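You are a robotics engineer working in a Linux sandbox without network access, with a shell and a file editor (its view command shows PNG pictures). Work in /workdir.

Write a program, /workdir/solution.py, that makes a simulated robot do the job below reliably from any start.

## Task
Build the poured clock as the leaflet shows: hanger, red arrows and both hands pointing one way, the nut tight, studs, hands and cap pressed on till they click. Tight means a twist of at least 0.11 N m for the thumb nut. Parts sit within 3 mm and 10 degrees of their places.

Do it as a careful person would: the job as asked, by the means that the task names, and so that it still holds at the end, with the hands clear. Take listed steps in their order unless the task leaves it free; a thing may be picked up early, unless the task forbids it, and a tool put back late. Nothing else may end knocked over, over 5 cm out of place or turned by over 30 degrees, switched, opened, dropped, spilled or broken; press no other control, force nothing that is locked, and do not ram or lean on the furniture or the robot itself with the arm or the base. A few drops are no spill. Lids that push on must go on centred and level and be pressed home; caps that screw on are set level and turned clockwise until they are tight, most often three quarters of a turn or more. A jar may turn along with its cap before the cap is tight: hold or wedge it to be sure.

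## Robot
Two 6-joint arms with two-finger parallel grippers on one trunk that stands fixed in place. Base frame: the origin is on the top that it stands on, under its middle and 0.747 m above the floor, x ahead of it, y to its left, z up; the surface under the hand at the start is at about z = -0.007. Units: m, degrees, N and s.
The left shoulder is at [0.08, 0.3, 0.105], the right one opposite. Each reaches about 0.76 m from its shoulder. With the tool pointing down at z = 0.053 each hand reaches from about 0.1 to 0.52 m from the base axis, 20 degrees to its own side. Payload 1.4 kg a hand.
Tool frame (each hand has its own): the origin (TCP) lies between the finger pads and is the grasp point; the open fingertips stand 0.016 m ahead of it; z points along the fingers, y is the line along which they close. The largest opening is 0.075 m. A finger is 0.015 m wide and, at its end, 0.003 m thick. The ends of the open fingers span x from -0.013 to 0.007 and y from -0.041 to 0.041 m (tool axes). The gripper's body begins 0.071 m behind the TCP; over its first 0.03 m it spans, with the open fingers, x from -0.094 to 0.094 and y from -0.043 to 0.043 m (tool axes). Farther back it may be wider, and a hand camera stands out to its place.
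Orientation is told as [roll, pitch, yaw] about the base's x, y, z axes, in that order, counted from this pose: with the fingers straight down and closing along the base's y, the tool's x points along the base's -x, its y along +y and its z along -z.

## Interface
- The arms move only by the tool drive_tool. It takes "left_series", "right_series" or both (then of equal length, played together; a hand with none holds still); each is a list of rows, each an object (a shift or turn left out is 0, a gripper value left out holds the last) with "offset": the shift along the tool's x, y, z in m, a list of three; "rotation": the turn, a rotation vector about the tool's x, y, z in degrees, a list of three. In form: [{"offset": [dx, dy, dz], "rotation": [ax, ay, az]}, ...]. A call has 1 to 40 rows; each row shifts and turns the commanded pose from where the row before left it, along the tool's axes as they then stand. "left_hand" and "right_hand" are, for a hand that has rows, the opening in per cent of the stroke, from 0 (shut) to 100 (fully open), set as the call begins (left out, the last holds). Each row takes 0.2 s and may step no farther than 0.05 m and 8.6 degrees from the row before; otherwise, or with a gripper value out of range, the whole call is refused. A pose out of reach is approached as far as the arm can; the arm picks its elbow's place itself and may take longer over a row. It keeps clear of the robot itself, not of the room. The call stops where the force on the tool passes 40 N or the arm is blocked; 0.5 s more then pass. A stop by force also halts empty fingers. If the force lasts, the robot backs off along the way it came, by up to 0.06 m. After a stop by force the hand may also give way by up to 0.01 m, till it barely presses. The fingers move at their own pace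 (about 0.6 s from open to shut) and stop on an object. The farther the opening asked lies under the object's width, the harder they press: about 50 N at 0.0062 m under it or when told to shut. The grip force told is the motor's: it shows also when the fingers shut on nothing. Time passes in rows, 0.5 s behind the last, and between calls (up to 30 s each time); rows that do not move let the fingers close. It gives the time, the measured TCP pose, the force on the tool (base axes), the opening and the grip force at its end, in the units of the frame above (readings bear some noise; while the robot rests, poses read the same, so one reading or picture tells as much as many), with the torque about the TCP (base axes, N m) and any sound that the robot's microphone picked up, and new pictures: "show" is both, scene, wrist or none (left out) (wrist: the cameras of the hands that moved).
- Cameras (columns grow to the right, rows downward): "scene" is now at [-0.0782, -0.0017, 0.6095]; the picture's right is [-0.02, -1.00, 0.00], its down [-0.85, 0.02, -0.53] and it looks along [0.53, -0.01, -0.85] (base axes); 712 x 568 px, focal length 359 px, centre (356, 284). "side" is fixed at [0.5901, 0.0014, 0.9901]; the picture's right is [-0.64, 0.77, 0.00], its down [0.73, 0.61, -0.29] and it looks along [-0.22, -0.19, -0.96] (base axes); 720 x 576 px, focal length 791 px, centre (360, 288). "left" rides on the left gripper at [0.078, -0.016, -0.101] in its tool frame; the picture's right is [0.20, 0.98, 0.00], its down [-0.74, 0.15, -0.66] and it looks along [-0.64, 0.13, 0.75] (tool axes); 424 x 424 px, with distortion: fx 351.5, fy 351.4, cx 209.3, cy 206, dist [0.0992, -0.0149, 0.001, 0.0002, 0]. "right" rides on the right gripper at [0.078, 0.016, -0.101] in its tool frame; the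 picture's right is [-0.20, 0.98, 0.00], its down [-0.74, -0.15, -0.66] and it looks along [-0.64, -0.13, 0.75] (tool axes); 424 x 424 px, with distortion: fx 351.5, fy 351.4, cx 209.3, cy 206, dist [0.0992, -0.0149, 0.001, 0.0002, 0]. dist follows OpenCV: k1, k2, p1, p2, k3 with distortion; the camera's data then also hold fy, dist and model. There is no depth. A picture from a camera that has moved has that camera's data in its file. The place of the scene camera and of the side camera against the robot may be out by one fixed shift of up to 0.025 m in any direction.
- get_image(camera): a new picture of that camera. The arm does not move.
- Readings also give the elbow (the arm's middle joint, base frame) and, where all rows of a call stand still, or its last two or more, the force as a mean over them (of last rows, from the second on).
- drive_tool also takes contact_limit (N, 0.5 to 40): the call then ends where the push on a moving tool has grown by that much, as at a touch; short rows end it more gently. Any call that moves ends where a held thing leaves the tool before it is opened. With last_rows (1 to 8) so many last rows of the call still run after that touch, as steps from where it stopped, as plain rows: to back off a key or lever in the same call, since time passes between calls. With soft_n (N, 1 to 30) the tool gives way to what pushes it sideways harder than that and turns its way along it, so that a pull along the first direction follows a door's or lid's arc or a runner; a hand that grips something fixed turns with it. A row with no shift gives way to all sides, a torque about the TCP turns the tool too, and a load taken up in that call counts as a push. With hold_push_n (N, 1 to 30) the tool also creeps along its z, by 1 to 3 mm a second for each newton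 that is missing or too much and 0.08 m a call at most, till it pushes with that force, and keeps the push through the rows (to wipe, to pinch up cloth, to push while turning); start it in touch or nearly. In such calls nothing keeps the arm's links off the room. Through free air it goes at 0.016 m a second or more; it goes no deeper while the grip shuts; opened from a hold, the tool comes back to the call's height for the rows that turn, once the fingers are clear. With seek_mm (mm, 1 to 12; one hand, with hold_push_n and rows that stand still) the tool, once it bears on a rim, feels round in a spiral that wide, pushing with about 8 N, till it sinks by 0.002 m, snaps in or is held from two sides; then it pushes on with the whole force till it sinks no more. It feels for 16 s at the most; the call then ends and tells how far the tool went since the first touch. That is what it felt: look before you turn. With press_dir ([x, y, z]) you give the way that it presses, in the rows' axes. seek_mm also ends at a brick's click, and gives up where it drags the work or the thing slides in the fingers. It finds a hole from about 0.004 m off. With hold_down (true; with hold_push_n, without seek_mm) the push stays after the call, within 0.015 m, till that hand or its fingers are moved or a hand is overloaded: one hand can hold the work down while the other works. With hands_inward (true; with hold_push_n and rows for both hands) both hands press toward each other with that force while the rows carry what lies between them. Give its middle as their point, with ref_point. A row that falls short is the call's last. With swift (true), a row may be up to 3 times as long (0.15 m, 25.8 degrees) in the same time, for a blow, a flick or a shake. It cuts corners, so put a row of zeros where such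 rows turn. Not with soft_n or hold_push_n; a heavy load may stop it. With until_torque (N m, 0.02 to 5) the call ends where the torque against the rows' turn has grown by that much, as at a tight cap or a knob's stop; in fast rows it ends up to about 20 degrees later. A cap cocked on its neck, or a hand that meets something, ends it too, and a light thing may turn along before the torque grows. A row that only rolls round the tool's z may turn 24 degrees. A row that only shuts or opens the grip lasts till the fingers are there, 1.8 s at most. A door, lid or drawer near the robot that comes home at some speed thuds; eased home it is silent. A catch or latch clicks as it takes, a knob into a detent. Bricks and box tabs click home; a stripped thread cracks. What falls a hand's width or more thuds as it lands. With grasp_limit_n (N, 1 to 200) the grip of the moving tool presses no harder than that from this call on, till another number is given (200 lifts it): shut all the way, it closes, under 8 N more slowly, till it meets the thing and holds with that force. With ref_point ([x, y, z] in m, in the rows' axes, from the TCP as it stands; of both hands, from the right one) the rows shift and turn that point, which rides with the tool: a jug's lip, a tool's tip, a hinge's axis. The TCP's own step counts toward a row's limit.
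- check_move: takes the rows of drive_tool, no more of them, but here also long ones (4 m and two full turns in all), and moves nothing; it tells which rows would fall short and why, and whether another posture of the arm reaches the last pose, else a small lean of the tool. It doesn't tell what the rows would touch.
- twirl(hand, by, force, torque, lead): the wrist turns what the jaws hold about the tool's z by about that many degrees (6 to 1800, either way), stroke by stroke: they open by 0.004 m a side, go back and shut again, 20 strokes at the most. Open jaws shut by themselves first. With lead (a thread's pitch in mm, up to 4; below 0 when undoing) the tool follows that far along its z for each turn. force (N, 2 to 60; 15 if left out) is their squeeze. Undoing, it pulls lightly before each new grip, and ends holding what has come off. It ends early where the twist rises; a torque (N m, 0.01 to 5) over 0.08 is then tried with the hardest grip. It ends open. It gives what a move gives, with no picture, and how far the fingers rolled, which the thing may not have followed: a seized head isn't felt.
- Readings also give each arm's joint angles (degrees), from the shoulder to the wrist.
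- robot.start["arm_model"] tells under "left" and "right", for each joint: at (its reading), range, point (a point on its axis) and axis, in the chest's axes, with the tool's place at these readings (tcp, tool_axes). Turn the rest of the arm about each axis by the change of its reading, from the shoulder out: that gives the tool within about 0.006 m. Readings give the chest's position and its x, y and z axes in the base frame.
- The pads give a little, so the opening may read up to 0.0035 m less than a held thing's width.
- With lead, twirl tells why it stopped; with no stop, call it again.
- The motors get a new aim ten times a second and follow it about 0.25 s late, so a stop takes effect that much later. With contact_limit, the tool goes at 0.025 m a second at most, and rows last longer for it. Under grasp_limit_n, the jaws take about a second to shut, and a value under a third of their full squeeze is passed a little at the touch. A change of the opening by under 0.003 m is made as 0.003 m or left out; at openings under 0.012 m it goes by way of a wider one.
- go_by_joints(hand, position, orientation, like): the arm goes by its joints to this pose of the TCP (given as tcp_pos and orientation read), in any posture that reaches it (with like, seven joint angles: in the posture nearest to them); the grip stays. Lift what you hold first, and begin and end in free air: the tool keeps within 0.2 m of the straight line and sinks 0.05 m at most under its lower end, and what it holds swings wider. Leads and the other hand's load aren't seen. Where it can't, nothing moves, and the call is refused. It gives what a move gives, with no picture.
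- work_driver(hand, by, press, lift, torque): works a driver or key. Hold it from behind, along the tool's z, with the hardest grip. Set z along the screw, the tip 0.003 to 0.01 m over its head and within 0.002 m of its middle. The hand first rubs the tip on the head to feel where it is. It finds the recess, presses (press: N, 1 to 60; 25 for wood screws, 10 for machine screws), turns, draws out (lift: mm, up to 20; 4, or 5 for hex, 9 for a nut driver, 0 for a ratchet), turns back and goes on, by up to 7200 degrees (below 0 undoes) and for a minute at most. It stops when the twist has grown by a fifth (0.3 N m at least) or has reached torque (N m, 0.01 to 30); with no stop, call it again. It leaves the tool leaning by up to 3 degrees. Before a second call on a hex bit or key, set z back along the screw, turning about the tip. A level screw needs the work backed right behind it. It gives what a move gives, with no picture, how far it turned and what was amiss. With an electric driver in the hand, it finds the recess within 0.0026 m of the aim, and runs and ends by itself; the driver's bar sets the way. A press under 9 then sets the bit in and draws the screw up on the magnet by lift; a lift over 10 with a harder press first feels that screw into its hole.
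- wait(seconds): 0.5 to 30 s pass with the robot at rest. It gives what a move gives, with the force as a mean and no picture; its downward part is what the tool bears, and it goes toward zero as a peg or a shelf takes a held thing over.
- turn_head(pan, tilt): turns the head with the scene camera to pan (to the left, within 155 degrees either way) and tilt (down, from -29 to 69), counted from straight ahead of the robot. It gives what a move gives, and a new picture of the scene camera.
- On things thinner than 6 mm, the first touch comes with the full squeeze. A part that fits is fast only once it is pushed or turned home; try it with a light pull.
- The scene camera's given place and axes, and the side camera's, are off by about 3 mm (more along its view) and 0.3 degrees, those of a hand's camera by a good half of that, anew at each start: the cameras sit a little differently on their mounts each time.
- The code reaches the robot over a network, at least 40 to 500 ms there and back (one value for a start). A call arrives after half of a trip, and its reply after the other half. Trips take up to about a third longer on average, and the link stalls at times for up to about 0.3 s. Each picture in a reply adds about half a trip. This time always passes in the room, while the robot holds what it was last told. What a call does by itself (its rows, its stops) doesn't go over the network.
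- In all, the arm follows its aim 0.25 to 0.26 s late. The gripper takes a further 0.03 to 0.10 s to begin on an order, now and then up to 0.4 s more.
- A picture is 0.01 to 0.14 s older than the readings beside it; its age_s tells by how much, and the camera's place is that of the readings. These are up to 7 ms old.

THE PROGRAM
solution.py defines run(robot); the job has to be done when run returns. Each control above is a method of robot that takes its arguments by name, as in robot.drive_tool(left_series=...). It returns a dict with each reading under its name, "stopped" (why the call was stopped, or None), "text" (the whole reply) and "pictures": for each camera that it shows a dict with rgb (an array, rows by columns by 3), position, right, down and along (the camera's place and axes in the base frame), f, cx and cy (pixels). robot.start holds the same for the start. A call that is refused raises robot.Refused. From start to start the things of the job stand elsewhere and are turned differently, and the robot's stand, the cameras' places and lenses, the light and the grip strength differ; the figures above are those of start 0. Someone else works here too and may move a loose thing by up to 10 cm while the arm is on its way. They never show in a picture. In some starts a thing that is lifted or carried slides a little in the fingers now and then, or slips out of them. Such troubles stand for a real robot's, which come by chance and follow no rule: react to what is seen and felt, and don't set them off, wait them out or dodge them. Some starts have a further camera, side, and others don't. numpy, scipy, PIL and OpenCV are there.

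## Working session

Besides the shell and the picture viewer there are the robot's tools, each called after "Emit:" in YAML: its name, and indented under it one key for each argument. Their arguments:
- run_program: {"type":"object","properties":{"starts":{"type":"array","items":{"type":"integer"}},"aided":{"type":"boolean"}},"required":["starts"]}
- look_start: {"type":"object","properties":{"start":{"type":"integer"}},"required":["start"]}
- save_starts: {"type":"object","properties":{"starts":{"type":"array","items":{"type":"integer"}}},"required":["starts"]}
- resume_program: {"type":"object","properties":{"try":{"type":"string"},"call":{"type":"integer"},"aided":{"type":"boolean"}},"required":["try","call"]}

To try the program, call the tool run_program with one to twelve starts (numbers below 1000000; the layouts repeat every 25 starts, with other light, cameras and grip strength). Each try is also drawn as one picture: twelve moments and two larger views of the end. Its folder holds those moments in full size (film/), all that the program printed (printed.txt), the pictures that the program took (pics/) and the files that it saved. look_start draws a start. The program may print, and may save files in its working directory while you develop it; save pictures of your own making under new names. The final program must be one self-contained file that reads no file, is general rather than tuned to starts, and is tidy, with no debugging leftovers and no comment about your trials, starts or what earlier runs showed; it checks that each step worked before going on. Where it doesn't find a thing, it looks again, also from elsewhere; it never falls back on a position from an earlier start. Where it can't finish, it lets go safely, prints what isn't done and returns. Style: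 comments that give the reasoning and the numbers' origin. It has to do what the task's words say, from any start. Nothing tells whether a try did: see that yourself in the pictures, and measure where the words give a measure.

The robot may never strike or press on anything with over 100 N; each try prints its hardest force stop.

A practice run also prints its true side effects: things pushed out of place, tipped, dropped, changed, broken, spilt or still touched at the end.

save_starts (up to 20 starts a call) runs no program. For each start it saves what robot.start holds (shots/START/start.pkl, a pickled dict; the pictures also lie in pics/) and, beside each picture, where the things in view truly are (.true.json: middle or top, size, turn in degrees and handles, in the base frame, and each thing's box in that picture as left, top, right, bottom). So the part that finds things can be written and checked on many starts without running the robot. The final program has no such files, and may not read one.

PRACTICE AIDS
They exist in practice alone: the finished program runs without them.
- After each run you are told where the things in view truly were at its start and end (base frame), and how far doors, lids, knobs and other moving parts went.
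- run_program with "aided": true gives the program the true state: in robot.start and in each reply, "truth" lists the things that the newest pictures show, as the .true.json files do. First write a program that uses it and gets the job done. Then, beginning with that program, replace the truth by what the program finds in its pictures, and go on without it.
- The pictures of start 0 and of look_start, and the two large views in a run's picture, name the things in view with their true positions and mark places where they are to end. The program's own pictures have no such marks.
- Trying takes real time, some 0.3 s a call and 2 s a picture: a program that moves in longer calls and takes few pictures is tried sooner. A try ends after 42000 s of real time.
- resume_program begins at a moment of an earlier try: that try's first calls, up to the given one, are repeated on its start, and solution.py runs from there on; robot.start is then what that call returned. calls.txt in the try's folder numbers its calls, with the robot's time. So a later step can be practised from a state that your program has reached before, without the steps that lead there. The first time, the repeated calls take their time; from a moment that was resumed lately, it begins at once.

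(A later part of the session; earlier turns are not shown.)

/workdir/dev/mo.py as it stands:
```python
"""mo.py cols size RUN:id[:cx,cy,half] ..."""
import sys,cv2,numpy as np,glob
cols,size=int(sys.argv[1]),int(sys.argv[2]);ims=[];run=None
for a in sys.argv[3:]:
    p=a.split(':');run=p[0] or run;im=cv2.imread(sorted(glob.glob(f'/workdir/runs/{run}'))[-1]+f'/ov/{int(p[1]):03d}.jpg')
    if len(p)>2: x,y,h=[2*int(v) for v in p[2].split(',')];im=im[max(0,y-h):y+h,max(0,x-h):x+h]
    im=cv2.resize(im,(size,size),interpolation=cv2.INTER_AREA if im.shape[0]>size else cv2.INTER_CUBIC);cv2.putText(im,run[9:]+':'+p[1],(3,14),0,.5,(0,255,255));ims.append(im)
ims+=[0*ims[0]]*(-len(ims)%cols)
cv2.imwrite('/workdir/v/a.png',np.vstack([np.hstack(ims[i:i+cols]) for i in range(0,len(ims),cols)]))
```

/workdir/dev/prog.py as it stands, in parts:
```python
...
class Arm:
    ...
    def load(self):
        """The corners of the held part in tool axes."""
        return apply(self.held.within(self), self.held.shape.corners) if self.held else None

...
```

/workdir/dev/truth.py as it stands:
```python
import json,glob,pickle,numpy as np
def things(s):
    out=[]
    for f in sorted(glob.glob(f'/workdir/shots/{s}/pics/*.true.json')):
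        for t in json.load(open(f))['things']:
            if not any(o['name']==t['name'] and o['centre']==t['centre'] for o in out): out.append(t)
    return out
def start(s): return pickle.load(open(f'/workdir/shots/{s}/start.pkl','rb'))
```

```bash
cd /workdir; grep -n -B22 -A10 TROUBLE runs/094_start164/log.txt | cut -c1-220 | head -90
```

```text
378-   miss [0.3  0.52 0.52]
379-  c356 r 5r at [224.8  50.5  74.4] lag [0.7 1.5 6.4] F [1. 0. 0.] op 4.6   
380-   p135:  boar(206 0.91 0.9 m0.1) dial(203 0.72 0.8 m0.4) dial(196 0.75 0.8 m0.8) hold(156 0.83 0.9 m0.2)
381-   p136:  hold(217 0.82 0.3 m0.9) hold(217 0.80 0.3 m0.9) move(95 0.81 0.7 m0.8) move(95 0.79 0.7 m0.7) dial(91 0.78 0.1 m0.3) hang!(73 0.55 0.1 m0.9) hang(83 0.67 0.1 m2.3) rubb(58 0.95 0.2 m1.5)
382-   off [-0.84 -0.32 31.07]
383-  c359 r 5r at [224.2  50.5  64.4] lag [1.3 1.7 7. ] F [1. 0. 2.] op 4.6   
384-   p137:  dial(193 0.75 0.8 m0.7) dial(191 0.72 0.9 m0.5) boar(192 0.88 0.9 m0.7) hold(160 0.89 0.9 m0.2)
385-   p138:  hold(163 0.70 0.5 m0.9) hold(168 0.76 0.5 m0.9) move(85 0.80 0.9 m2.0) move(85 0.75 0.9 m1.3) dial(90 0.79 0.1 m0.5) hang!(64 0.59 0.1 m0.6) hang!(70 0.60 0.1 m1.9) rubb(50 0.78 0.2 m1.0) rubb(50 0.84 0.2 m
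386-   off [-1.05 -0.84 20.86]
387-  c362 r 5r at [225.7  52.4  59.7] lag [1.1 2.2 4.7] F [ 0. -1.  1.] op 4.6   
388-   p139:  dial(191 0.74 0.8 m0.3) dial(188 0.76 0.8 m0.5) hold(157 0.89 0.9 m0.1) boar(152 0.84 0.9 m0.2)
389-   p140:  hold(144 0.69 0.6 m0.6) hold(144 0.66 0.6 m0.5) move!(90 0.60 0.8 m1.6) move(90 0.73 0.9 m1.9) dial(90 0.77 0.1 m0.4) hang(68 0.71 0.1 m0.6) hang(77 0.65 0.1 m1.1) rubb!(52 0.69 0.2 m1.0) rubb(52 0.83 0.2 m
390-   off [ 0.29  1.81 17.55]
391-  c365 r 13r at [224.6  51.1  52.5] lag [ -3.6  -8.1 -26.2] F [-0.  0.  5.] op 4.6   
392-   off ~
393-   p141:  dial(196 0.75 0.9 m2.0) dial(175 0.71 0.9 m1.3) hold(167 0.88 0.8 m1.1) boar(145 0.83 0.8 m0.2)
394-   p142:  hold(117 0.77 0.5 m2.5) hold(115 0.72 0.5 m0.4) dial(89 0.69 0.2 m0.5) move!(65 0.62 0.9 m2.4) move(65 0.69 0.9 m1.8) hang!(42 0.64 0.1 m1.5) hang!(43 0.70 0.1 m1.4) rubb!(30 0.53 -0.7 m0.9)
395-   off [0.19 0.42 9.86]
396-  c368 r 3r at [221.8  43.7  28.6] lag [ -2.1  -4.1 -10.7] F [ 0. -1.  2.] op 28.6 {'right_hand': 38.666666666666664}  
397-  c369 r 8r at [204.   27.5  28.8] lag [-10.7 -12.1  -3.3] F [ 0.  1. -1.] op 28.6   {'right hand out of reach, approached as far as the arm can': "row 5 (row 5: the arm would meet the robot's body; short by 0.003 m 
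398-  c370 r 3r at [204.   27.5  28.8] lag [-10.7 -12.1  -3.4] F [ 1.  0. -0.] op 28.6   {'right hand out of reach, approached as far as the arm can': "row 1 (row 1: the arm would meet the robot's body; short by 0.01 m a
399-  c371 r 2r at [204.   27.5  28.8] lag [-10.7 -12.2  -3.3] F [ 1.  1. -0.] op 28.6   {'right hand out of reach, approached as far as the arm can': "row 1 (row 1: the arm would meet the robot's body; short by 0.015 m 
400:TROUBLE the right arm fell short: the arm would meet the robot's body
401-== trouble call 371 real 683s cpu 48s
402-  c372 r 3r at [205.   28.8  34.1] lag [-1.  -2.5 -6.4] F [-0.  0.  1.] op 40.5 {'right_hand': 54.13333333333333}  
403-  c373 r 8r at [205.   28.8  34.1] lag [-28.6 -28.2 -19.5] F [1. 1. 1.] op 40.5   {'right hand out of reach, approached as far as the arm can': "row 1 (row 1: the arm would meet the robot's body; short by 0.008 m and
404-  c374 r 7r at [205.   28.8  34.1] lag [-28.6 -28.3 -19.5] F [1. 1. 1.] op 40.5   {'right hand out of reach, approached as far as the arm can': "row 1 (row 1: the arm would meet the robot's body; short by 0.013 m and
405-  c375 r 6r at [205.   28.8  34.1] lag [-28.6 -28.3 -19.5] F [ 1. -0.  1.] op 40.5   {'right hand out of reach, approached as far as the arm can': "row 1 (row 1: the arm would meet the robot's body; short by 0.017 m 
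406-  c376 r 3r at [211.   42.4  33.5] lag [ -2.9  -3.6 -15.1] F [-1. -0.  2.] op 40.5   
407-  route crowding 143.3 rows 27.9
408-  route crowding 105.5 rows 33.6
409-  c378 r 34r at [ 274.6 -279.8  400.7] lag [ -9.2 -18.9  -4.6] F [-1.  2. -3.] op 40.6   
410-  c380 r 16r at [220.2  53.6 122.3] lag [ 0.3 -1.4 10.6] F [-1. -1.  0.] op 74.6 {'right_hand': 100.0}  
--
485-  c489 r 7r at [ 138.2 -197.9  111. ] lag [ 2.3 -1.2  2.2] F [-1.  1.  0.] op 74.6 {'right_hand': 100.0}  
486-   p176:  boar(384 0.95 0.9 m1.0) thum(78 1.00 1.0 m0.8) stee(53 0.81 0.1 m1.0) stee(53 0.81 0.1 m0.5) hour(53 0.96 0.9 m0.3) stud(23 0.96 0.9 m1.1)
487-  c492 r 8r at [ 184.4 -285.7  111.6] lag [-0.2 -2.2 -0.3] F [-0.  0.  0.] op 74.6 {'right_hand': 100.0}  
488-   p177:  boar(174 0.97 0.9 m1.6) thum(91 0.99 1.0 m0.4)
489-  route crowding 9.5 rows 6.0
490-  c495 r 9r at [ 144.  -376.5  109.7] lag [-2.  -1.1  0.7] F [-0.  2.  2.] op 74.6 {'right_hand': 100.0}  
491-   p178: 
492-  route crowding 5.8 rows 9.7
493-  c498 r 10r at [ 266.4 -302.3  395.5] lag [2.2 3.2 0.6] F [1. 2. 0.] op 74.6   
494-  c500 l 11r at [283.6  67.5 222.3] lag [-1.9 -2.9  0.4] F [-0.  1. -2.] op 74.8 {'left_hand': 100.0}  
495-   p179:  boar(199 0.93 0.9 m0.5) hold!(108 0.51 0.3 m1.9) hold!(106 0.47 0.3 m0.5) minu(74 0.99 0.9 m0.5) hour(61 1.00 0.6 m0.7) move!(54 0.46 0.4 m0.3) move!(54 0.44 0.4 m0.2) cap(19 1.00 1.0 m0.9) rubb!(21 0.48 0.
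496-  c502 l 10r at [380.3 307.  223.8] lag [ 2.4 -0.9  1.2] F [-2. -0. -0.] op 74.8 {'left_hand': 100.0}  
497-   p180:  dial!(72 0.39 0.4 m0.7) dial!(184 0.24 0.3 m1.1)
498-  c505 l 10r at [294.9 521.2 223.6] lag [-2.1  1.5  1.8] F [0. 0. 0.] op 74.8 {'left_hand': 100.0}  
499-   p181: 
500-  c508 l 10r at [ 54.6 621.2 222.2] lag [-0.8  1.5  2.7] F [1. 0. 1.] op 74.8 {'left_hand': 100.0}  
501-   p182: 
502-  c511 l 17r at [269.  298.1 381.6] lag [-1.9 -0.2  0.3] F [0. 2. 1.] op 74.8   
503-  c513 r 11r at [266.5 -44.8 223.6] lag [-1.5  2.2 -1. ] F [ 0. -1.  1.] op 74.6 {'right_hand': 100.0}  
504-   p183:  hold!(134 0.42 0.5 m1.8) hold!(132 0.39 0.5 m0.8) boar(85 0.94 0.9 m0.8) cap(19 1.00 1.0 m0.0) dial!(334 0.16 0.5 m0.2) dial!(236 0.18 0.5 m0.1) dial!(232 0.21 0.3 m0.1) dial!(174 0.39 0.7 m0.4)
505-  c515 r 10r at [ 350.1 -277.7  197.8] lag [ 0.3 -3.6  0.8] F [1. 2. 1.] op 74.6 {'right_hand': 100.0}  
506-   p184: 
507:TROUBLE the dial is nowhere to be seen
508-== trouble call 516 real 879s cpu 69s
509-  c517 r 3r at [ 350.1 -277.5  197.9] lag [ 0.7 -2.2  0.5] F [ 1. -0. -0.] op 74.6 {'right_hand': 100.0}  
510-  c518 r 11r at [ 348.9 -276.   258.4] lag [ 1.5 -0.1  0.3] F [-1. -1.  0.] op 74.6   
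511-  c519 r 4r at [ 382.8 -274.7  268.7] lag [ 1.5  1.8 -0.2] F [-1.  1. -0.] op 74.6   
512-  c521 r 14r at [219.4  49.6 135.9] lag [ 1.1  2.8 -2.4] F [-0. -1.  0.] op 74.6 {'right_hand': 100.0}  
513-   p185:  hold(402 0.79 0.8 m0.7) hold(401 0.80 0.8 m0.1) move(114 0.64 0.7 m0.3) move(114 0.64 0.7 m0.3) hang!(82 0.32 0.3 m0.2) hang(80 0.74 0.1 m2.5) rubb(53 0.75 0.3 m0.5) rubb(53 0.75 0.3 m0.5) puck(37 0.84 0.9 
514-  c524 r 14r at [ 266.7 -301.3  396.6] lag [-2.   0.2  0.3] F [-1.  2. -3.] op 74.6   
515-   p186:  dial!(187 0.47 0.6 m0.2) dial!(197 0.46 0.4 m0.2) dial!(178 0.41 0.4 m0.2) dial!(167 0.34 0.4 m0.2)
516-   p187:  dial!(189 0.39 0.4 m0.2) dial!(192 0.40 0.4 m0.3) dial!(186 0.37 0.4 m0.2) dial!(191 0.37 0.4 m0.2)
517-   p188:  dial!(251 0.33 0.5 m0.3) dial!(273 0.41 0.4 m0.3) dial!(245 0.48 0.7 m0.2) dial!(258 0.47 0.2 m0.2)
--
539-  c559 r 7r at [ 138.7 -199.   114. ] lag [ 2.  -0.4 -0.6] F [-0.  0. -1.] op 74.6 {'right_hand': 100.0}  
540-   p197:  boar(393 0.96 0.9 m1.2) thum(78 0.97 1.0 m0.6) hour(49 0.92 0.9 m0.5) stee(52 0.85 0.1 m0.2) stee(52 0.85 0.1 m0.1) stud(22 1.00 0.9 m0.9) dial!(144 0.08 0.1 m0.1) dial!(150 0.08 0.2 m1.1) dial!(69 0.10 0.4
541-  c562 r 8r at [ 185.8 -288.3  111.2] lag [-1.8  0.2  0.3] F [-0.  0. -0.] op 74.6 {'right_hand': 100.0}  
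542-   p198:  boar(174 0.93 0.9 m1.2) thum(98 0.99 1.0 m0.3)
543-  route crowding 9.5 rows 6.0
544-  c565 r 9r at [ 142.9 -376.1  111.7] lag [-0.9 -1.4 -1.3] F [ 2. -1.  1.] op 74.6 {'right_hand': 100.0}  
545-   p199:  boar!(24 0.62 0.5 m1.8)
546-  route crowding 5.8 rows 9.7
547-  c568 r 10r at [ 266.1 -297.5  398.3] lag [ 2.2 -1.4 -1.7] F [0. 3. 2.] op 74.6   
548-  c570 l 11r at [282.2  65.2 226.8] lag [-0.6 -0.6 -4.2] F [0. 0. 1.] op 74.8 {'left_hand': 100.0}  
549-   p200:  boar(195 0.95 0.9 m0.5) hold!(105 0.51 0.4 m1.2) hold!(101 0.47 0.4 m0.4) minu(72 0.99 0.9 m0.5) hour(61 0.95 0.6 m0.4) move!(42 0.62 0.1 m1.2) move!(42 0.62 0.1 m0.9) rubb!(19 0.68 0.4 m1.3) cap(20 1.00 1.
550-  c572 l 10r at [379.3 308.8 224.4] lag [ 3.4 -2.6  0.5] F [-3. -0. -2.] op 74.8 {'left_hand': 100.0}  
551-   p201:  dial!(49 0.27 0.5 m0.7) dial!(132 0.32 0.4 m0.6)
552-  c575 l 10r at [295.3 522.  224.6] lag [-2.5  0.7  0.7] F [1. 1. 1.] op 74.8 {'left_hand': 100.0}  
553-   p202: 
554-  c578 l 10r at [ 54.  620.7 225.2] lag [-0.3  1.9 -0.3] F [ 0. -2. -1.] op 74.8 {'left_hand': 100.0}  
555-   p203: 
556-  c581 l 17r at [269.9 298.  381.6] lag [-3.  -0.2  0.3] F [-0.  2. -2.] op 74.8   
557-  c583 r 11r at [265.1 -47.1 225.2] lag [-0.1  4.4 -2.5] F [-1. -1.  1.] op 74.6 {'right_hand': 100.0}  
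558-   p204:  hold!(133 0.36 0.5 m2.4) hold!(136 0.40 0.5 m0.9) boar(86 0.95 0.9 m1.0) cap(21 1.00 0.9 m0.3) stud(17 1.00 1.0 m0.3) dial!(326 0.13 0.5 m0.7) dial!(357 0.19 0.5 m0.8) dial!(219 0.20 0.5 m0.4) dial!(223 0.2
559-  c585 r 10r at [ 354.9 -282.   199.6] lag [-4.5  0.5 -1. ] F [1. 0. 1.] op 74.6 {'right_hand': 100.0}  
560-   p205: 
```

```bash
cd /workdir; grep -n -B25 -A10 TROUBLE runs/094_start170/log.txt | cut -c1-220 | head -120
```

```text
663-   TRUE stud [ 530. -267.   38.] z [31. 44.] yaw 112.0 tilt 0 | est [ 531.8 -264.5   39.8] yaw -24.3 tilt 0.1
664-== put stud call 502 real 1577s cpu 56s
665-plan stud left lean 40 way 0 tip 0 cost inf pick inf 7 stations
666-plan scoop 33.0 45.0 2.9 16.9
667-  c503 r 12r at [ 721.2 -496.1   56.6] lag [ 1.3 -2.1 -7.3] F [0. 0. 2.] op 31.2 {'right_hand': 41.333333333333336}  
668-   p180:  stud(46 0.98 1.0 m1.2) boar(43 0.88 0.7 m3.3) minu(19 0.84 0.8 m4.6)
669-  c505 r 4r at [ 728.8 -497.    31.3] lag [-0.3 -0.8 -2.4] F [-3.  2.  0.] op 23.3 {'right_hand': 30.666666666666668}  
670-   p181:  boar(72 0.67 0.7 m2.9) boar(72 0.88 0.7 m2.9)* minu(52 0.94 0.9 m1.0) stud(47 0.96 0.9 m5.6)
671-  c507 r 2r at [ 727.8 -501.    23.1] lag [-0.6  1.9 -0.4] F [ 2. -2.  1.] op 23.3   
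672-   p182:  boar(71 0.70 0.7 m1.6) boar(70 0.79 0.7 m1.9) minu(57 0.95 0.9 m1.1) stud(51 0.92 0.9 m1.2)
673-   miss [-0.42  4.49  0.01]
674-  c509 r 2r at [ 727.2 -498.1   21.4] lag [-0.8  2.8 -1.8] F [ 4. -2.  1.] op 23.3   
675-   p183:  boar(72 0.69 0.7 m1.5) boar(71 0.73 0.7 m1.6) minu(58 0.97 0.9 m0.7) stud(50 0.92 0.9 m1.0)
676-   miss [0.88 3.99 0.14]
677-  c511 r 2r at [ 726.8 -500.4   22.4] lag [0.6 4.1 0.3] F [-2.  0. -0.] op 23.3   
678-   p184:  boar(70 0.74 0.7 m1.1) boar(70 0.73 0.7 m1.1) minu(59 1.00 0.9 m1.4) stud(53 0.89 0.9 m1.4)
679-   miss [0.99 3.38 0.2 ]
680-  c513 r 2r at [ 727.  -500.1   20.6] lag [ 0.4  5.9 -2.9] F [-1. -1.  1.] op 23.3   
681-   p185:  boar(70 0.67 0.7 m0.7) boar(69 0.74 0.7 m0.6) minu(59 0.98 0.9 m1.1) stud(49 0.82 0.9 m0.8) stud(48 0.90 0.9 m0.5)
682-   miss [0.85 3.52 0.3 ]
683-  c515 r 2r at [ 728.3 -495.    24. ] lag [-0.   3.8 -4.6] F [-2.  1. -1.] op 23.3   
684-   p186:  boar(72 0.72 0.7 m2.4) boar(77 0.66 0.7 m2.4) minu(61 0.95 0.9 m0.7) stud(50 0.94 0.9 m0.4)
685-   miss [ 0.06  2.2  -0.12]
686-  c517 r 3r at [ 727.  -498.4   22.8] lag [ -7.    2.8 -19.1] F [-3.  1.  2.] op 23.3   
687-  c518 r 3r at [ 725.8 -497.9   16.7] lag [-3.4  3.7 -6.2] F [ 6. -2.  0.] op 0.0 {'grasp_limit_n': 15, 'right_hand': 0.0}  
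688:TROUBLE the fingers did not close on the stud
689-== trouble call 518 real 1597s cpu 59s
690-  c519 r 3r at [ 726.8 -494.5   22.2] lag [ -4.1   1.1 -11.5] F [-2.  2.  0.] op 12.0 {'right_hand': 16.0}  
691-  c520 r 11r at [ 714.6 -485.2   79.4] lag [0.5 1.1 5.3] F [-1.  0. -0.] op 12.0   
692-  c521 r 14r at [ 422.8 -219.1  138.8] lag [-2.6  1.6  2.1] F [3. 0. 0.] op 74.4 {'right_hand': 100.0}  
693-   p187:  dial(350 0.98 0.9 m0.8) hold(166 0.73 0.7 m2.6) boar(127 0.93 0.8 m1.6) thum(69 0.97 0.9 m0.6) stud(37 0.97 0.6 m1.2) stud(34 1.00 0.9 m0.3) stud(23 1.00 0.5 m0.8) move(22 0.91 0.5 m0.2) minu!(23 0.74 0.9 m
694-  c523 r 18r at [ 690.1 -480.1   65.4] lag [-0.2 -2.5  0.9] F [ 1. -0.  0.] op 74.4 {'right_hand': 100.0}  
695-   p188:  boar(173 0.74 0.8 m3.5) boar(170 0.88 0.8 m2.5)* minu(119 0.97 1.0 m2.1) hour!(39 0.36 0.3 m1.3) hour(32 0.80 0.3 m1.2) stud!(37 0.51 1.0 m0.3) stud(33 0.79 1.0 m0.6)=2.33 stud!(38 0.47 1.0 m0.8) stud!(40 0
696-  c525 r 37r at [ 688.4 -468.1   78.9] lag [ 0.6 -1.2 -2.5] F [-2.  2. -0.] op 74.4 {'right_hand': 100.0}  
697-   p189:  boar(198 0.83 0.9 m2.7) minu(119 0.98 0.9 m4.8) stud!(31 0.65 0.9 m1.8) stud!(37 0.51 0.8 m2.5) stud!(36 0.47 0.7 m3.6) stud(36 1.00 0.7 m2.2)=2.26 stud(36 1.00 0.7 m1.1)=2.57 stud!(36 0.47 0.8 m0.9) stud!(
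698-   TRUE stud [ 732. -488.    4.] z [-5. 13.] yaw -9.0 tilt 92 | est [ 735.  -485.6    4.8] yaw 80.1 tilt 90.0
--
700-   p190:  boar(178 0.73 0.9 m1.5) boar(180 0.78 0.9 m1.2) minu(98 0.98 0.9 m2.3) stud!(33 0.55 0.7 m1.0) stud!(35 0.63 0.7 m1.5) stud!(35 0.43 0.5 m1.0) stud(36 0.94 0.7 m2.1)=2.45 stud(36 1.00 0.7 m0.8)=2.51 stud!(3
701-   TRUE stud [ 732. -488.    4.] z [-5. 13.] yaw -9.0 tilt 92 | est [ 735.4 -485.8    4.8] yaw 80.1 tilt 90.0
702-plan stud left lean 40 way 0 tip 0 cost inf pick inf 19 stations
703-plan scoop 29.999999999999996 48.0 5.3 17.2
704-  c529 r 11r at [ 731.7 -475.6   47.2] lag [-1.8 -5.3  2.2] F [-3.  0.  2.] op 33.1 {'right_hand': 41.333333333333336}  
705-   p191:  minu(83 0.72 0.9 m4.2) minu(87 0.82 0.9 m3.3) boar(66 0.68 0.7 m1.5) boar(65 0.85 0.8 m1.8)* stud(37 0.97 1.0 m3.6)
706-  c531 r 3r at [ 725.7 -485.6   30.8] lag [1.4 2.2 4. ] F [ 4. -1. -0.] op 24.0 {'right_hand': 30.666666666666668}  
707-   p192:  minu(96 0.92 0.9 m2.3) boar(98 0.69 0.5 m1.6) boar!(99 0.63 0.5 m1.7) stud(33 0.76 0.8 m3.0) stud(30 0.93 0.9 m0.4)*
708-  c533 r 2r at [ 726.8 -488.9   25.1] lag [ 0.4  4.5 -0.9] F [ 2. -1. -0.] op 24.0   
709-   p193:  minu(106 0.79 0.8 m0.9) minu(107 0.83 0.9 m0.5) boar(86 0.65 0.5 m2.7) boar!(88 0.51 0.5 m0.8) stud(26 1.00 1.0 m0.9)
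710-   miss [ 1.99  5.2  -5.13]
711-  c535 r 2r at [ 727.5 -485.9   23.6] lag [ 1.1  4.5 -4. ] F [-1.  1.  0.] op 24.0   
712-   p194:  minu(115 0.83 0.8 m1.2) boar(87 0.78 0.5 m1.6) boar(86 0.66 0.5 m0.7) stud(25 0.96 1.0 m1.2)
713-   miss [ 1.65  3.15 -3.83]
714-  c537 r 2r at [ 728.8 -483.7   21.2] lag [ 0.1  3.4 -3.4] F [-3.  1. -1.] op 24.0   
715-   p195:  minu(112 0.80 0.9 m2.1) minu(111 0.84 0.9 m1.0) boar(79 0.70 0.7 m0.6) boar(79 0.75 0.7 m0.7) stud(18 0.78 0.9 m0.6)
716-   miss [0.68 3.33 0.01]
717-  c539 r 2r at [ 728.3 -486.    19.3] lag [0.4 4.5 2. ] F [-5.  0.  0.] op 24.0   
718-   p196:  minu(109 0.83 0.8 m0.4) boar(73 0.78 0.7 m0.9) boar(73 0.78 0.7 m0.7) stud(20 0.90 0.9 m0.3)
719-   miss [0.18 2.71 0.42]
720-  c541 r 2r at [ 727.7 -483.    19.8] lag [0.8 4.2 1.3] F [ 5. -1.  0.] op 24.0   
721-   p197:  minu(109 0.78 0.7 m1.0) minu(111 0.78 0.7 m0.6) boar(78 0.81 0.7 m1.4) boar(76 0.67 0.7 m0.4) hour!(21 0.33 0.7 m1.5) stud(19 0.95 0.9 m0.7)
722-   miss [1.27 0.35 0.5 ]
723-  c543 r 3r at [ 726.4 -483.7   18.3] lag [ -6.7   3.8 -17.9] F [-2.  1.  0.] op 24.0   
724-  c544 r 3r at [ 723.3 -484.3   12.9] lag [-0.9  4.6 -6.3] F [ 6. -1.  1.] op 0.0 {'grasp_limit_n': 15, 'right_hand': 0.0}  
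725:TROUBLE the fingers did not close on the stud
726-== trouble call 544 real 1644s cpu 67s
727-  c545 r 3r at [ 725.4 -480.7   17.1] lag [ -2.6   1.8 -10.3] F [-2.  0.  0.] op 12.0 {'right_hand': 16.0}  
728-  c546 r 11r at [ 720.6 -472.2   76. ] lag [-0.8  1.3  3.2] F [2. 0. 0.] op 12.0   
729-  c547 r 15r at [ 421.6 -219.2  142.2] lag [-1.7  1.3 -1.6] F [ 1.  0. -0.] op 74.9 {'right_hand': 100.0}  
730-   p198:  dial(353 0.95 0.9 m0.9) hold(158 0.71 0.7 m0.8) boar(128 0.97 0.8 m3.0) thum(64 0.98 0.9 m0.4) stud(35 1.00 1.0 m0.7) stud(35 0.97 0.7 m0.7) minu(25 0.80 0.8 m0.9) stud(23 1.00 0.5 m0.5) move(20 0.90 0.5 m0
731-  c549 r 19r at [ 687.9 -479.5   64.8] lag [ 0.4 -1.6  0.2] F [-2.  0. -0.] op 74.9 {'right_hand': 100.0}  
732-   p199:  boar(190 0.84 0.8 m2.2) minu(114 0.97 1.0 m1.2) hour!(90 0.62 0.5 m1.3) hour(94 0.88 0.5 m1.4)*
733-  c551 r 38r at [ 733.6 -469.7   84.6] lag [ 2.8 -0.6  0. ] F [-1. -0. -1.] op 74.9 {'right_hand': 100.0}  
734-   p200:  minu(54 1.00 0.9 m1.7) boar(34 0.88 0.8 m2.0) stud!(30 0.47 0.7 m0.6) stud!(32 0.69 0.5 m1.1) stud!(31 0.71 0.5 m2.0) stud(30 0.77 0.7 m1.5)=1.90 stud!(31 0.61 0.6 m1.5) stud!(31 0.52 0.6 m1.8) stud!(30 0.5
735-  c553 r 22r at [ 683.1 -443.3   79.5] lag [ 1.1  1.8 -2.7] F [ 2.  0. -0.] op 74.9 {'right_hand': 100.0}  
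736-   p201:  minu(141 0.94 1.0 m1.4) boar(83 0.86 0.7 m1.4) stud!(27 0.48 0.3 m0.6) stud!(25 0.68 0.5 m1.4) stud(27 0.74 0.6 m2.2)=1.46 stud!(25 0.68 0.4 m2.3) stud!(26 0.73 0.4 m2.0) stud!(26 0.69 0.6 m1.0) stud(23 0.7
737-   TRUE stud [ 816. -506.    4.] z [-5. 12.] yaw -30.0 tilt 92 | est [ 818.2 -502.9    4.5] yaw -119.1 tilt 90.1
738-  c555 r 17r at [ 698.7 -458.3  121.5] lag [-0.8 -1.2  5.4] F [ 2. -1.  0.] op 74.9 {'right_hand': 100.0}  
739-   p202:  minu(131 0.98 1.0 m1.1) boar(73 0.89 0.8 m1.2) stud!(26 0.62 0.4 m0.8) stud!(28 0.61 0.5 m1.1) stud!(23 0.52 0.5 m0.6) stud!(25 0.72 0.5 m2.2) stud!(28 0.71 0.5 m2.2) stud!(26 0.61 0.6 m1.6) stud(26 0.77 0.
740-   TRUE stud [ 816. -506.    4.] z [-5. 12.] yaw -30.0 tilt 92 | est [ 818.9 -503.1    4.6] yaw -119.9 tilt 90.0
741-plan stud left lean 40 way 0 tip 0 cost inf pick inf 19 stations
742-plan scoop -45.0 -42.0 8.0 inf
743:TROUBLE no hand can take the stud
744-== trouble call 556 real 1677s cpu 73s
745-  c557 r 3r at [ 699.1 -457.3  121.9] lag [-0.3 -0.1  3.1] F [-0.  1. -1.] op 74.9 {'right_hand': 100.0}  
746-  c558 r 11r at [ 698.7 -456.4  184.8] lag [ 1.4  0.9 -3.5] F [-3.  0. -1.] op 74.9   
747-  c559 r 20r at [ 420.5 -219.   138.6] lag [-0.8 -0.1  1.8] F [ 2. -0.  1.] op 74.9 {'right_hand': 100.0}  
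748-   p203:  dial(345 0.97 0.9 m0.8) hold(169 0.73 0.7 m0.7) boar(116 0.96 0.8 m1.1) thum(68 0.97 0.9 m0.6) stud(34 1.00 0.9 m0.4) stud(35 1.00 0.7 m0.7) stud(28 1.00 0.5 m0.5) move(21 0.86 0.5 m0.4) minu(23 0.78 0.9 m0
749-  c561 r 22r at [ 698.2 -429.1  139.6] lag [ 1.5 -1.7 -0.4] F [-2.  0.  0.] op 74.9 {'right_hand': 100.0}  
750-   p204:  boar(111 0.91 0.8 m0.9) minu(90 0.98 0.9 m1.2) stud(21 0.81 0.6 m0.4)=2.04 stud!(23 0.65 0.5 m0.3) stud!(25 0.68 0.7 m0.7) stud(25 0.76 0.7 m1.4)=1.87 stud!(26 0.73 0.6 m0.9) stud(20 0.81 0.7 m1.7)=2.02 stu
751-  c563 r 18r at [ 683.7 -443.1   78.8] lag [-0.7  1.9 -3.6] F [1. 0. 1.] op 74.9 {'right_hand': 100.0}  
752-   p205:  minu(140 0.96 0.9 m1.9) boar(82 0.93 0.7 m1.2) stud!(27 0.48 0.3 m0.5) stud!(25 0.68 0.5 m1.3) stud(29 0.76 0.6 m1.6)=1.49 stud!(27 0.52 0.5 m2.6) stud!(26 0.58 0.4 m1.6) stud!(25 0.60 0.5 m0.8) stud(23 0.7
753-   TRUE stud [ 816. -506.    4.] z [-5. 12.] yaw -30.0 tilt 92 | est [ 818.5 -503.2    4.6] yaw -120.9 tilt 90.0
754-  c565 r 17r at [ 700.2 -459.2  123.9] lag [-1.9 -0.7  3. ] F [ 2. -1.  0.] op 74.9 {'right_hand': 100.0}  
755-   p206:  minu(134 0.99 1.0 m0.9) boar(71 0.96 0.8 m1.3) stud!(24 0.54 0.5 m1.0) stud!(25 0.72 0.4 m0.9) stud!(28 0.68 0.5 m1.8) stud!(29 0.69 0.6 m2.4) stud!(25 0.72 0.7 m2.5) stud(27 0.74 0.7 m1.3)=1.88 stud!(25 0.
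756-   TRUE stud [ 816. -506.    4.] z [-5. 12.] yaw -30.0 tilt 92 | est [ 819.1 -503.6    4.6] yaw -126.1 tilt 90.0
757-plan stud left lean 40 way 0 tip 0 cost inf pick inf 19 stations
758-plan scoop -45.0 -42.0 8.0 inf
759:TROUBLE no hand can take the stud
760-== trouble call 566 real 1704s cpu 79s
761-  c567 r 3r at [ 699.8 -457.1  122.4] lag [-0.5 -0.6  2.8] F [ 2. -1. -0.] op 74.9 {'right_hand': 100.0}  
762-  c568 r 11r at [ 700.5 -456.   184.6] lag [ 0.1  1.3 -2.6] F [-3.  1. -1.] op 74.9   
763-  c569 r 3r at [ 700.2 -457.5  187.5] lag [-0.4  0.8 -4. ] F [-2.  2.  0.] op 74.9 {'right_hand': 100.0}  
764-  c570 r 11r at [ 681.  -454.9  248.9] lag [-1.   1.   0.3] F [1. 0. 1.] op 74.9   
765-  c572 r 16r at [ 270.4 -300.3  398.6] lag [-2.4  0.2 -4.4] F [0. 1. 2.] op 74.9   
766-end 572 calls 206 pictures real 1715s cpu 79s
```

```bash
cd /workdir; ls runs/094_start170; ls shots | tr '\n' ' '; echo; head -40 runs/094_start170/log.txt | cut -c1-200; grep -n "TRUE stud\|plan stud\|plan scoop" runs/094_start170/log.txt | cut -c1-160 | head -30
```

```text
calls.txt
ck
film
film.png
log.txt
moves.pkl
ov
pics
printed.txt
solution.py
0 1 10 100 1007 1009 1017 107 109 11 111 113 114 116 117 12 120 125 13 132 136 138 139 14 141 142 145 15 16 17 18 19 2 20 21 22 23 24 25 26 27 28 29 3 30 31 32 33 34 35 36 37 38 39 4 40 41 42 43 44 45 46 47 48 49 5 50 51 52 53 54 55 56 57 58 59 6 60 61 62 63 64 65 66 67 68 69 7 70 71 72 73 74 75 76 77 78 79 8 80 81 82 83 84 85 86 87 88 89 9 90 91 92 93 94 95 96 97 98 99 
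   p1:  fing(183 0.98 0.5 m2.3)
  c3 l 9r at [264.  299.3 382.1] lag [0.2 1.2 4.2] F [ 1. -2.  0.] op 24.0 {'left_hand': 32.0}  
   p2:  fing(187 0.92 0.5 m0.5)
   p3:  fing(183 0.98 0.5 m1.4)
  c7 r 14r at [ 264.6 -299.7  384.9] lag [-0.4  0.1  1.4] F [-0. -2.  1.] op 24.0 {'right_hand': 32.0}  
   p4:  fing(188 0.96 0.5 m0.6)
   p5:  hold(248 0.96 0.9 m0.5)=3.30 hold(253 0.72 0.6 m0.7)=2.40 hold!(239 0.40 0.6 m0.9) hold(246 0.59 0.6 m0.5)=2.26 boar(245 0.95 0.8 m0.9)=3.21 boar(250 0.80 0.8 m0.8)=2.33 boar!(298 0.31 0.2 m0.
   p6:  leaf(240 1.00 0.8 m0.4)=2.79 leaf!(125 0.30 0.1 m2.3) leaf(210 0.57 0.7 m1.9)=2.04 leaf!(142 0.34 -0.6 m0.6)
   p7:  leaf(198 1.00 0.8 m0.7)=2.82 leaf!(111 0.55 0.6 m2.5) leaf!(193 0.28 0.7 m1.0) leaf!(103 0.35 0.1 m0.7)
   p8:  leaf(211 1.00 0.9 m0.6)=2.90 leaf!(180 0.55 0.6 m0.7) leaf!(204 0.37 0.6 m0.8) leaf!(131 0.40 -0.3 m2.7)
  c13 l 23r at [ 475.5 -148.8  124.3] lag [ 2.6 -0.  -5.4] F [-2.  3. -1.] op 74.9 {'left_hand': 100.0}  
   p9:  hold(446 0.87 0.9 m3.3) boar(166 0.95 0.9 m1.2) hang(41 0.98 0.1 m0.6) rubb(35 0.94 0.7 m1.0) stee!(18 0.78 0.1 m1.1)
  c16 l 24r at [242.9   2.1 162.3] lag [-1.1 -0.5  0.7] F [ 2. -2.  1.] op 74.9 {'left_hand': 100.0}  
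   p10:  dial(344 0.94 0.9 m3.0) hold(129 0.96 0.6 m1.2)
  c19 l 11r at [ 136.5 -137.3  130.4] lag [-2.   0.8 -3.4] F [ 0.  2. -1.] op 74.9 {'left_hand': 100.0}  
   p11:  move(169 0.94 0.9 m1.1)
  c22 l 17r at [263.2 300.8 371.1] lag [-0.6  2.4  0.1] F [ 0. -1. -0.] op 74.9   
  c24 r 11r at [ 424.4 -228.9  132.3] lag [ 0.1  1.4 -2.7] F [-1. -0. -1.] op 74.9 {'right_hand': 100.0}  
   p12:  hold(486 0.96 1.0 m2.9) boar(120 0.99 0.9 m1.8)
  c26 r 13r at [ 554.3 -398.3  122.6] lag [ 2.  -0.7 -1.4] F [-1.  1.  0.] op 74.9 {'right_hand': 100.0}  
   p13:  boar(462 0.96 0.9 m1.5) minu(104 0.93 1.0 m1.2) hour(94 0.99 0.6 m1.0) hang(61 0.82 0.5 m1.5) hang(56 0.80 0.5 m1.0) rubb(70 0.96 1.0 m0.5) thum(63 1.00 1.0 m0.3)
  c29 r 26r at [273.9 -83.8 164.6] lag [-0.8 -1.6  2.9] F [0. 1. 0.] op 74.9 {'right_hand': 100.0}  
   p14:  dial(353 0.98 0.9 m2.0)
specks [(np.float64(2.7), 'cap', array([404.,  84.,  46.])), (np.float64(0.3), 'stud', array([ 363., -183.,    4.])), (np.float64(1.4), 'stud', array([302., -99.,  46.])), (np.float64(0.2), 'stud', ar
  c32 r 27r at [ 342.8 -123.    47.9] lag [ 1.5 -1.3 -2. ] F [-0. -0. -0.] op 74.9 {'right_hand': 100.0}  
   p15:  dial(106 0.72 0.7 m2.2) dial(105 0.71 0.7 m1.0) hold(30 1.00 0.5 m2.0)
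  c34 r 17r at [ 365.7 -176.1   53.7] lag [-2.5  0.8 -3.1] F [-0. -0. -0.] op 74.9 {'right_hand': 100.0}  
   p16:  hold(282 0.89 0.9 m1.1) stud(40 0.97 0.7 m0.4)=2.74 stud(43 0.81 0.9 m0.8)=2.39 stud!(42 0.62 0.9 m2.1) stud!(42 0.31 0.9 m1.7) stud!(42 0.43 0.9 m0.8) stud!(43 0.35 0.7 m0.4) stud(42 0.76 0.
  c36 r 12r at [ 360.4 -185.4   31.6] lag [-1.8 -0.5 -2.7] F [1. 0. 2.] op 74.9 {'right_hand': 100.0}  
   p17:  hold(250 0.89 0.9 m1.2) boar(81 0.86 0.7 m1.0) hang(26 0.92 0.1 m0.6) hour(26 0.88 0.2 m0.7) thum!(26 0.62 -0.3 m1.1) rubb(22 0.86 0.4 m0.6) stud(50 1.00 0.9 m0.5)=2.83 stud!(41 0.41 1.0 m0.9
   TRUE stud [ 361. -185.    4.] z [-3. 11.] yaw -158.0 tilt 0 | est [ 361.8 -182.7    2. ] yaw 0.0 tilt 0.0
  c38 r 13r at [306.8 -95.2  96.7] lag [-1.5 -0.7 -2.6] F [3. 1. 1.] op 74.9 {'right_hand': 100.0}  
   p18:  dial(217 0.88 1.0 m0.7) hold(62 1.00 0.7 m3.6) stud(33 1.00 0.7 m3.0) stud!(37 0.22 0.5 m0.7) stud!(43 0.14 0.7 m0.5) stud!(39 0.21 0.7 m1.7) stud!(41 0.22 0.6 m0.7) stud!(44 0.07 0.4 m0.3) s
  c41 r 5r at [228.9 -49.2  96. ] lag [-0.3  2.   0.8] F [2. 1. 1.] op 74.9 {'right_hand': 100.0}  
   p19:  dial(361 0.95 0.9 m0.6) stud!(35 0.06 0.4 m4.3) stud!(46 0.11 0.4 m4.7) stud!(38 0.24 0.4 m3.6) stud!(41 0.20 0.5 m3.3) stud!(43 0.14 0.6 m3.2) stud!(38 0.29 0.3 m3.8) stud!(40 0.20 0.2 m4.2)
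  c44 r 5r at [321.7 -34.3  98.4] lag [ 1.2  1.2 -2.8] F [3. 2. 0.] op 74.9 {'right_hand': 100.0}  
   p20:  dial(248 0.95 0.9 m1.4) stud!(36 0.00 0.4 m0.0) stud!(42 0.00 0.3 m0.0) stud!(41 0.00 0.3 m0.0) stud!(44 0.00 0.3 m0.0) stud!(38 0.00 0.3 m0.0) stud!(43 0.12 0.3 m4.2) stud!(41 0.00 0.2 m0.0)
  c47 r 13r at [ 269.  -297.7  392.6] lag [-0.4 -2.3 -0.7] F [-1. -3.  1.] op 74.9   
  c52 r 18r at [ 641.7 -254.4   51.7] lag [ 4.8 -0.6 -3.2] F [0. 0. 0.] op 74.9 {'right_hand': 100.0}  
   p21:  boar(172 0.87 0.8 m1.0) hang(108 0.79 0.1 m0.8) hang(98 0.79 0.1 m1.4) hour(49 0.84 0.9 m0.8) hold(43 0.98 0.8 m2.4) stud(37 1.00 0.8 m0.5)=2.77 stud!(41 0.49 0.9 m2.5) stud!(43 0.28 0.7 m0.9
31:   TRUE stud [ 361. -185.    4.] z [-3. 11.] yaw -158.0 tilt 0 | est [ 361.8 -182.7    2. ] yaw 0.0 tilt 0.0
43:   TRUE stud [ 660. -251.    4.] z [-3. 11.] yaw -15.0 tilt 0 | est [ 661.6 -247.6    2.2] yaw 0.0 tilt 0.1
48:   TRUE stud [ 647. -299.    4.] z [-3. 11.] yaw 136.0 tilt 0 | est [ 649.5 -296.3    2.3] yaw 0.0 tilt 0.0
55:   TRUE stud [ 731. -499.    4.] z [-3. 11.] yaw -61.0 tilt 0 | est [ 734.8 -497.2    2.3] yaw 0.0 tilt 0.0
551:plan stud right lean 8 way 2 tip 0 cost 0.7 pick 0.3 4 stations
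563:   TRUE stud [ 361. -185.   30.] z [23. 37.] yaw -158.0 tilt 0 | est [ 362.5 -183.6   31.7] yaw 0.1 tilt 0.2
584:   TRUE stud [ 446. -269.   38.] z [31. 44.] yaw -172.0 tilt 0 | est [ 448.5 -266.8   39.9] yaw -14.4 tilt 0.0
586:plan stud right lean 42 way 4 tip 0 cost 3.0 pick 1.4 3 stations
601:   TRUE stud [ 661. -252.   32.] z [25. 39.] yaw -15.0 tilt 0 | est [ 663.4 -248.2   33.8] yaw 0.1 tilt 0.8
624:   TRUE stud [ 445. -184.   38.] z [31. 44.] yaw -39.0 tilt 0 | est [ 445.7 -181.9   39.8] yaw -21.4 tilt 0.0
626:plan stud right lean 40 way 3 tip 0 cost 3.3 pick 1.8 2 stations
641:   TRUE stud [ 646. -301.   24.] z [18. 31.] yaw 136.0 tilt 1 | est [ 648.4 -297.6   26.5] yaw 0.1 tilt 0.4
663:   TRUE stud [ 530. -267.   38.] z [31. 44.] yaw 112.0 tilt 0 | est [ 531.8 -264.5   39.8] yaw -24.3 tilt 0.1
665:plan stud left lean 40 way 0 tip 0 cost inf pick inf 7 stations
666:plan scoop 33.0 45.0 2.9 16.9
698:   TRUE stud [ 732. -488.    4.] z [-5. 13.] yaw -9.0 tilt 92 | est [ 735.  -485.6    4.8] yaw 80.1 tilt 90.0
701:   TRUE stud [ 732. -488.    4.] z [-5. 13.] yaw -9.0 tilt 92 | est [ 735.4 -485.8    4.8] yaw 80.1 tilt 90.0
702:plan stud left lean 40 way 0 tip 0 cost inf pick inf 19 stations
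703:plan scoop 29.999999999999996 48.0 5.3 17.2
737:   TRUE stud [ 816. -506.    4.] z [-5. 12.] yaw -30.0 tilt 92 | est [ 818.2 -502.9    4.5] yaw -119.1 tilt 90.1
740:   TRUE stud [ 816. -506.    4.] z [-5. 12.] yaw -30.0 tilt 92 | est [ 818.9 -503.1    4.6] yaw -119.9 tilt 90.0
741:plan stud left lean 40 way 0 tip 0 cost inf pick inf 19 stations
742:plan scoop -45.0 -42.0 8.0 inf
753:   TRUE stud [ 816. -506.    4.] z [-5. 12.] yaw -30.0 tilt 92 | est [ 818.5 -503.2    4.6] yaw -120.9 tilt 90.0
756:   TRUE stud [ 816. -506.    4.] z [-5. 12.] yaw -30.0 tilt 92 | est [ 819.1 -503.6    4.6] yaw -126.1 tilt 90.0
757:plan stud left lean 40 way 0 tip 0 cost inf pick inf 19 stations
758:plan scoop -45.0 -42.0 8.0 inf
```

```bash
cd /workdir/dev; ./E mo.py 4 380 094_start170:180 :182 :186 :189 :191 :193 :197 :199; echo ok
```

```text
ok
```

View /workdir/v/a.png

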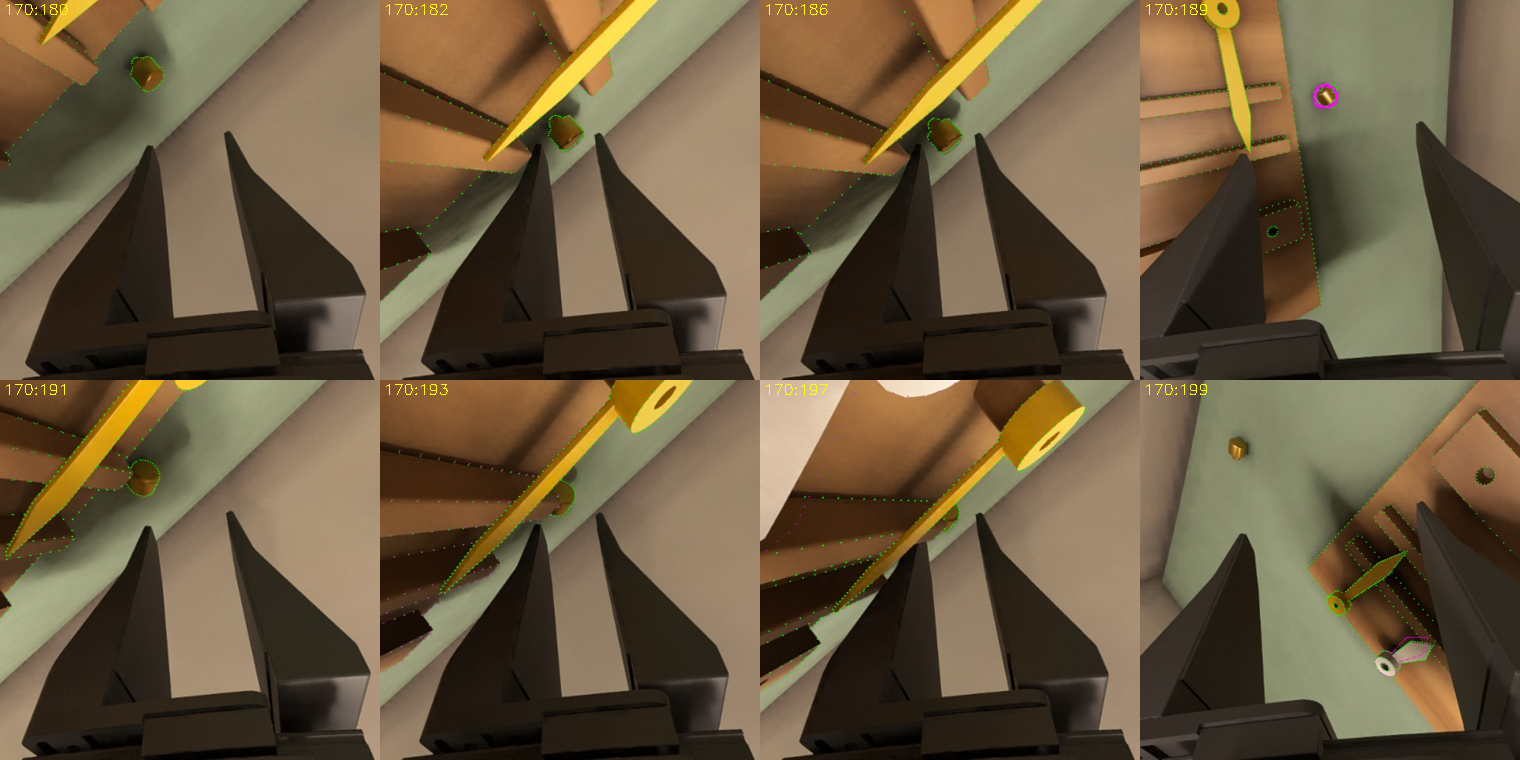

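```bash
cd /workdir/dev; ls; cat off.py; ls ../shots/20 ../shots/20/pics; python - <<'X'
import json
d=json.load(open('/workdir/shots/20/pics/000_scene.true.json'))
print(type(d)); print(json.dumps(d)[:1500])
X
```

```text
E
G
L
S
__pycache__
armfit.py
avg_side.py
bc.py
bc0.pkl
bc11.pkl
bc15.pkl
bc19.pkl
bc20.pkl
bc5.pkl
bs.py
bs2.py
build.py
cam.py
ck.py
clr.py
colors.py
dialC.pkl
dialba.py
e.py
ed.py
fing.py
fingba.py
fingba2.py
geo.pkl
geo.py
geoba.py
geoq.pkl
gr.py
hooks.py
k1.py
k2.py
k3.py
k4.py
kd.py
ke.py
ki.py
kin.py
lay.py
leaf.py
lf.py
lint.py
live.py
m1.py
m10.py
m11.py
m12.py
m2.py
m3.py
m4.py
m5.py
m6.py
m7.py
m8.py
m9.py
masks.pkl
mo.py
mont.py
mv.py
mv2.py
off.py
old_handling.py
ov.py
ov2.py
p_j4.py
prog.py
r1.py
r2.py
r3.py
rl.py
runs.py
s4.py
s5.py
src_ctx13
src_ctx14
src_ctx15
step.pkl
step.py
step2.py
step3.py
t1.py
t_ba.py
t_cls.py
t_cm.py
t_dial.py
t_gam.py
t_gold.py
t_hands.py
t_hang.py
t_head.py
t_hy.py
t_hy2.py
t_id.py
t_id2.py
t_ly.py
t_map.py
t_map2.py
t_plan.py
t_self.py
t_self2.py
t_shaft.py
t_spin.py
truth.py
vs.py
z1.py
z2.py
z3.py
"""offline world from the true places"""
from prog import *
from truth import things,start
class Fake:
    def __init__(s,n): s.start=start(n);s.Refused=Exception
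    def check_move(s,**k): return {"text":"every"}
def world(n,cls=None):
    j=(cls or globals().get('Job',Planner))(Fake(n));T=things(n);z=[t for t in T if 'holder' in t['name']][0]['foot_top_z'][0]*1e3
    j.make_way_for=lambda a:0;j.table.local=shift(z=z);studs=list(j.studs)
    for t in T:
        for k,th in list(j.kit.items())+[('stud',None)]:
            if t['name'].endswith(k) and k not in ON_BOARD and k!='puck':
                th=th or studs.pop(0);yaw=(t['yaw']-90*(k in KNOBS))*DEG;c=(th.shape.corners.min(0)+th.shape.corners.max(0))/2
                if k=='board':
                    h=[u for u in T if 'hanger' in u['name']]
                    if h: yaw=h[0]['yaw']*DEG
                th.put(j.table,shift(t['centre'][0]*1e3,t['centre'][1]*1e3,(t['foot_top_z'][0]*1e3-z if k not in KNOBS else 7.6*(t['foot_top_z'][0]*1e3-z>3)))@turn(Z,yaw)@shift(-c[0],-c[1])@resting_poses(th)[round(t.get('tilt',0)/90) if k in KNOBS else 0],doubt())
    B=j.kit['board']
    for t in T:
        for k in ON_BOARD:
            if t['name'].endswith(k) and not B.parent:
                th=j.kit[k];c=(th.shape.corners.min(0)+th.shape.corners.max(0))/2;yaw=t['yaw']*DEG+(np.pi/2 if k in ROUND else 0)
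                B.put(j.table,shift(t['centre'][0]*1e3,t['centre'][1]*1e3,18)@turn(Z,yaw)@shift(-c[0],-c[1])@inv(th.local),doubt())
    return j
../shots/20:
pics
start.pkl

../shots/20/pics:
000_left.json
000_left.png
000_left.true.json
000_right.json
000_right.png
000_right.true.json
000_scene.json
000_scene.png
000_scene.true.json
000_side.json
000_side.png
000_side.true.json
<class 'dict'>
{"time_s": 0.0, "things": [{"name": "clock holder", "centre": [0.496, -0.216, 0.015], "size": [0.17, 0.175, 0.033], "yaw": -40.0, "tilt": 0, "foot_top_z": [-0.001, 0.032], "box": [356, 164, 458, 240]}, {"name": "clock movement", "centre": [0.148, -0.194, 0.027], "size": [0.056, 0.056, 0.057], "yaw": 162.0, "tilt": 0, "foot_top_z": [-0.001, 0.056], "box": [423, 321, 458, 357]}, {"name": "steel hanger", "centre": [0.615, -0.357, 0.017], "size": [0.022, 0.072, 0.001], "yaw": -44.0, "tilt": 0, "foot_top_z": [0.017, 0.018], "box": [439, 149, 468, 164]}, {"name": "rubber washer", "centre": [0.518, -0.457, 0.018], "size": [0.024, 0.024, 0.003], "yaw": -134.0, "tilt": 0, "foot_top_z": [0.017, 0.02], "box": [501, 174, 512, 181]}, {"name": "poured dial", "centre": [0.3, -0.035, 0.036], "size": [0.15, 0.15, 0.005], "yaw": -72.0, "tilt": 0, "foot_top_z": [0.034, 0.039], "box": [300, 240, 379, 306]}, {"name": "steel washer", "centre": [0.554, -0.492, 0.018], "size": [0.02, 0.02, 0.002], "yaw": -134.0, "tilt": 0, "foot_top_z": [0.017, 0.018], "box": [510, 163, 519, 169]}, {"name": "thumb nut", "centre": [0.59, -0.527, 0.021], "size": [0.023, 0.023, 0.008], "yaw": -134.0, "tilt": 0, "foot_top_z": [0.017, 0.025], "box": [518, 150, 528, 158]}, {"name": "hour stud", "centre": [0.66, -0.251, 0.006], "size": [0.012, 0.012, 0.014], "yaw": -15.0, "tilt": 0, "foot_top_z": [-0.001, 0.012]}, {"name": "hour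 stud", "centre": [0.361, -0.185, 0.006], "size": [0.012, 0.012, 0.014], "yaw": -158.0, "tilt": 
```

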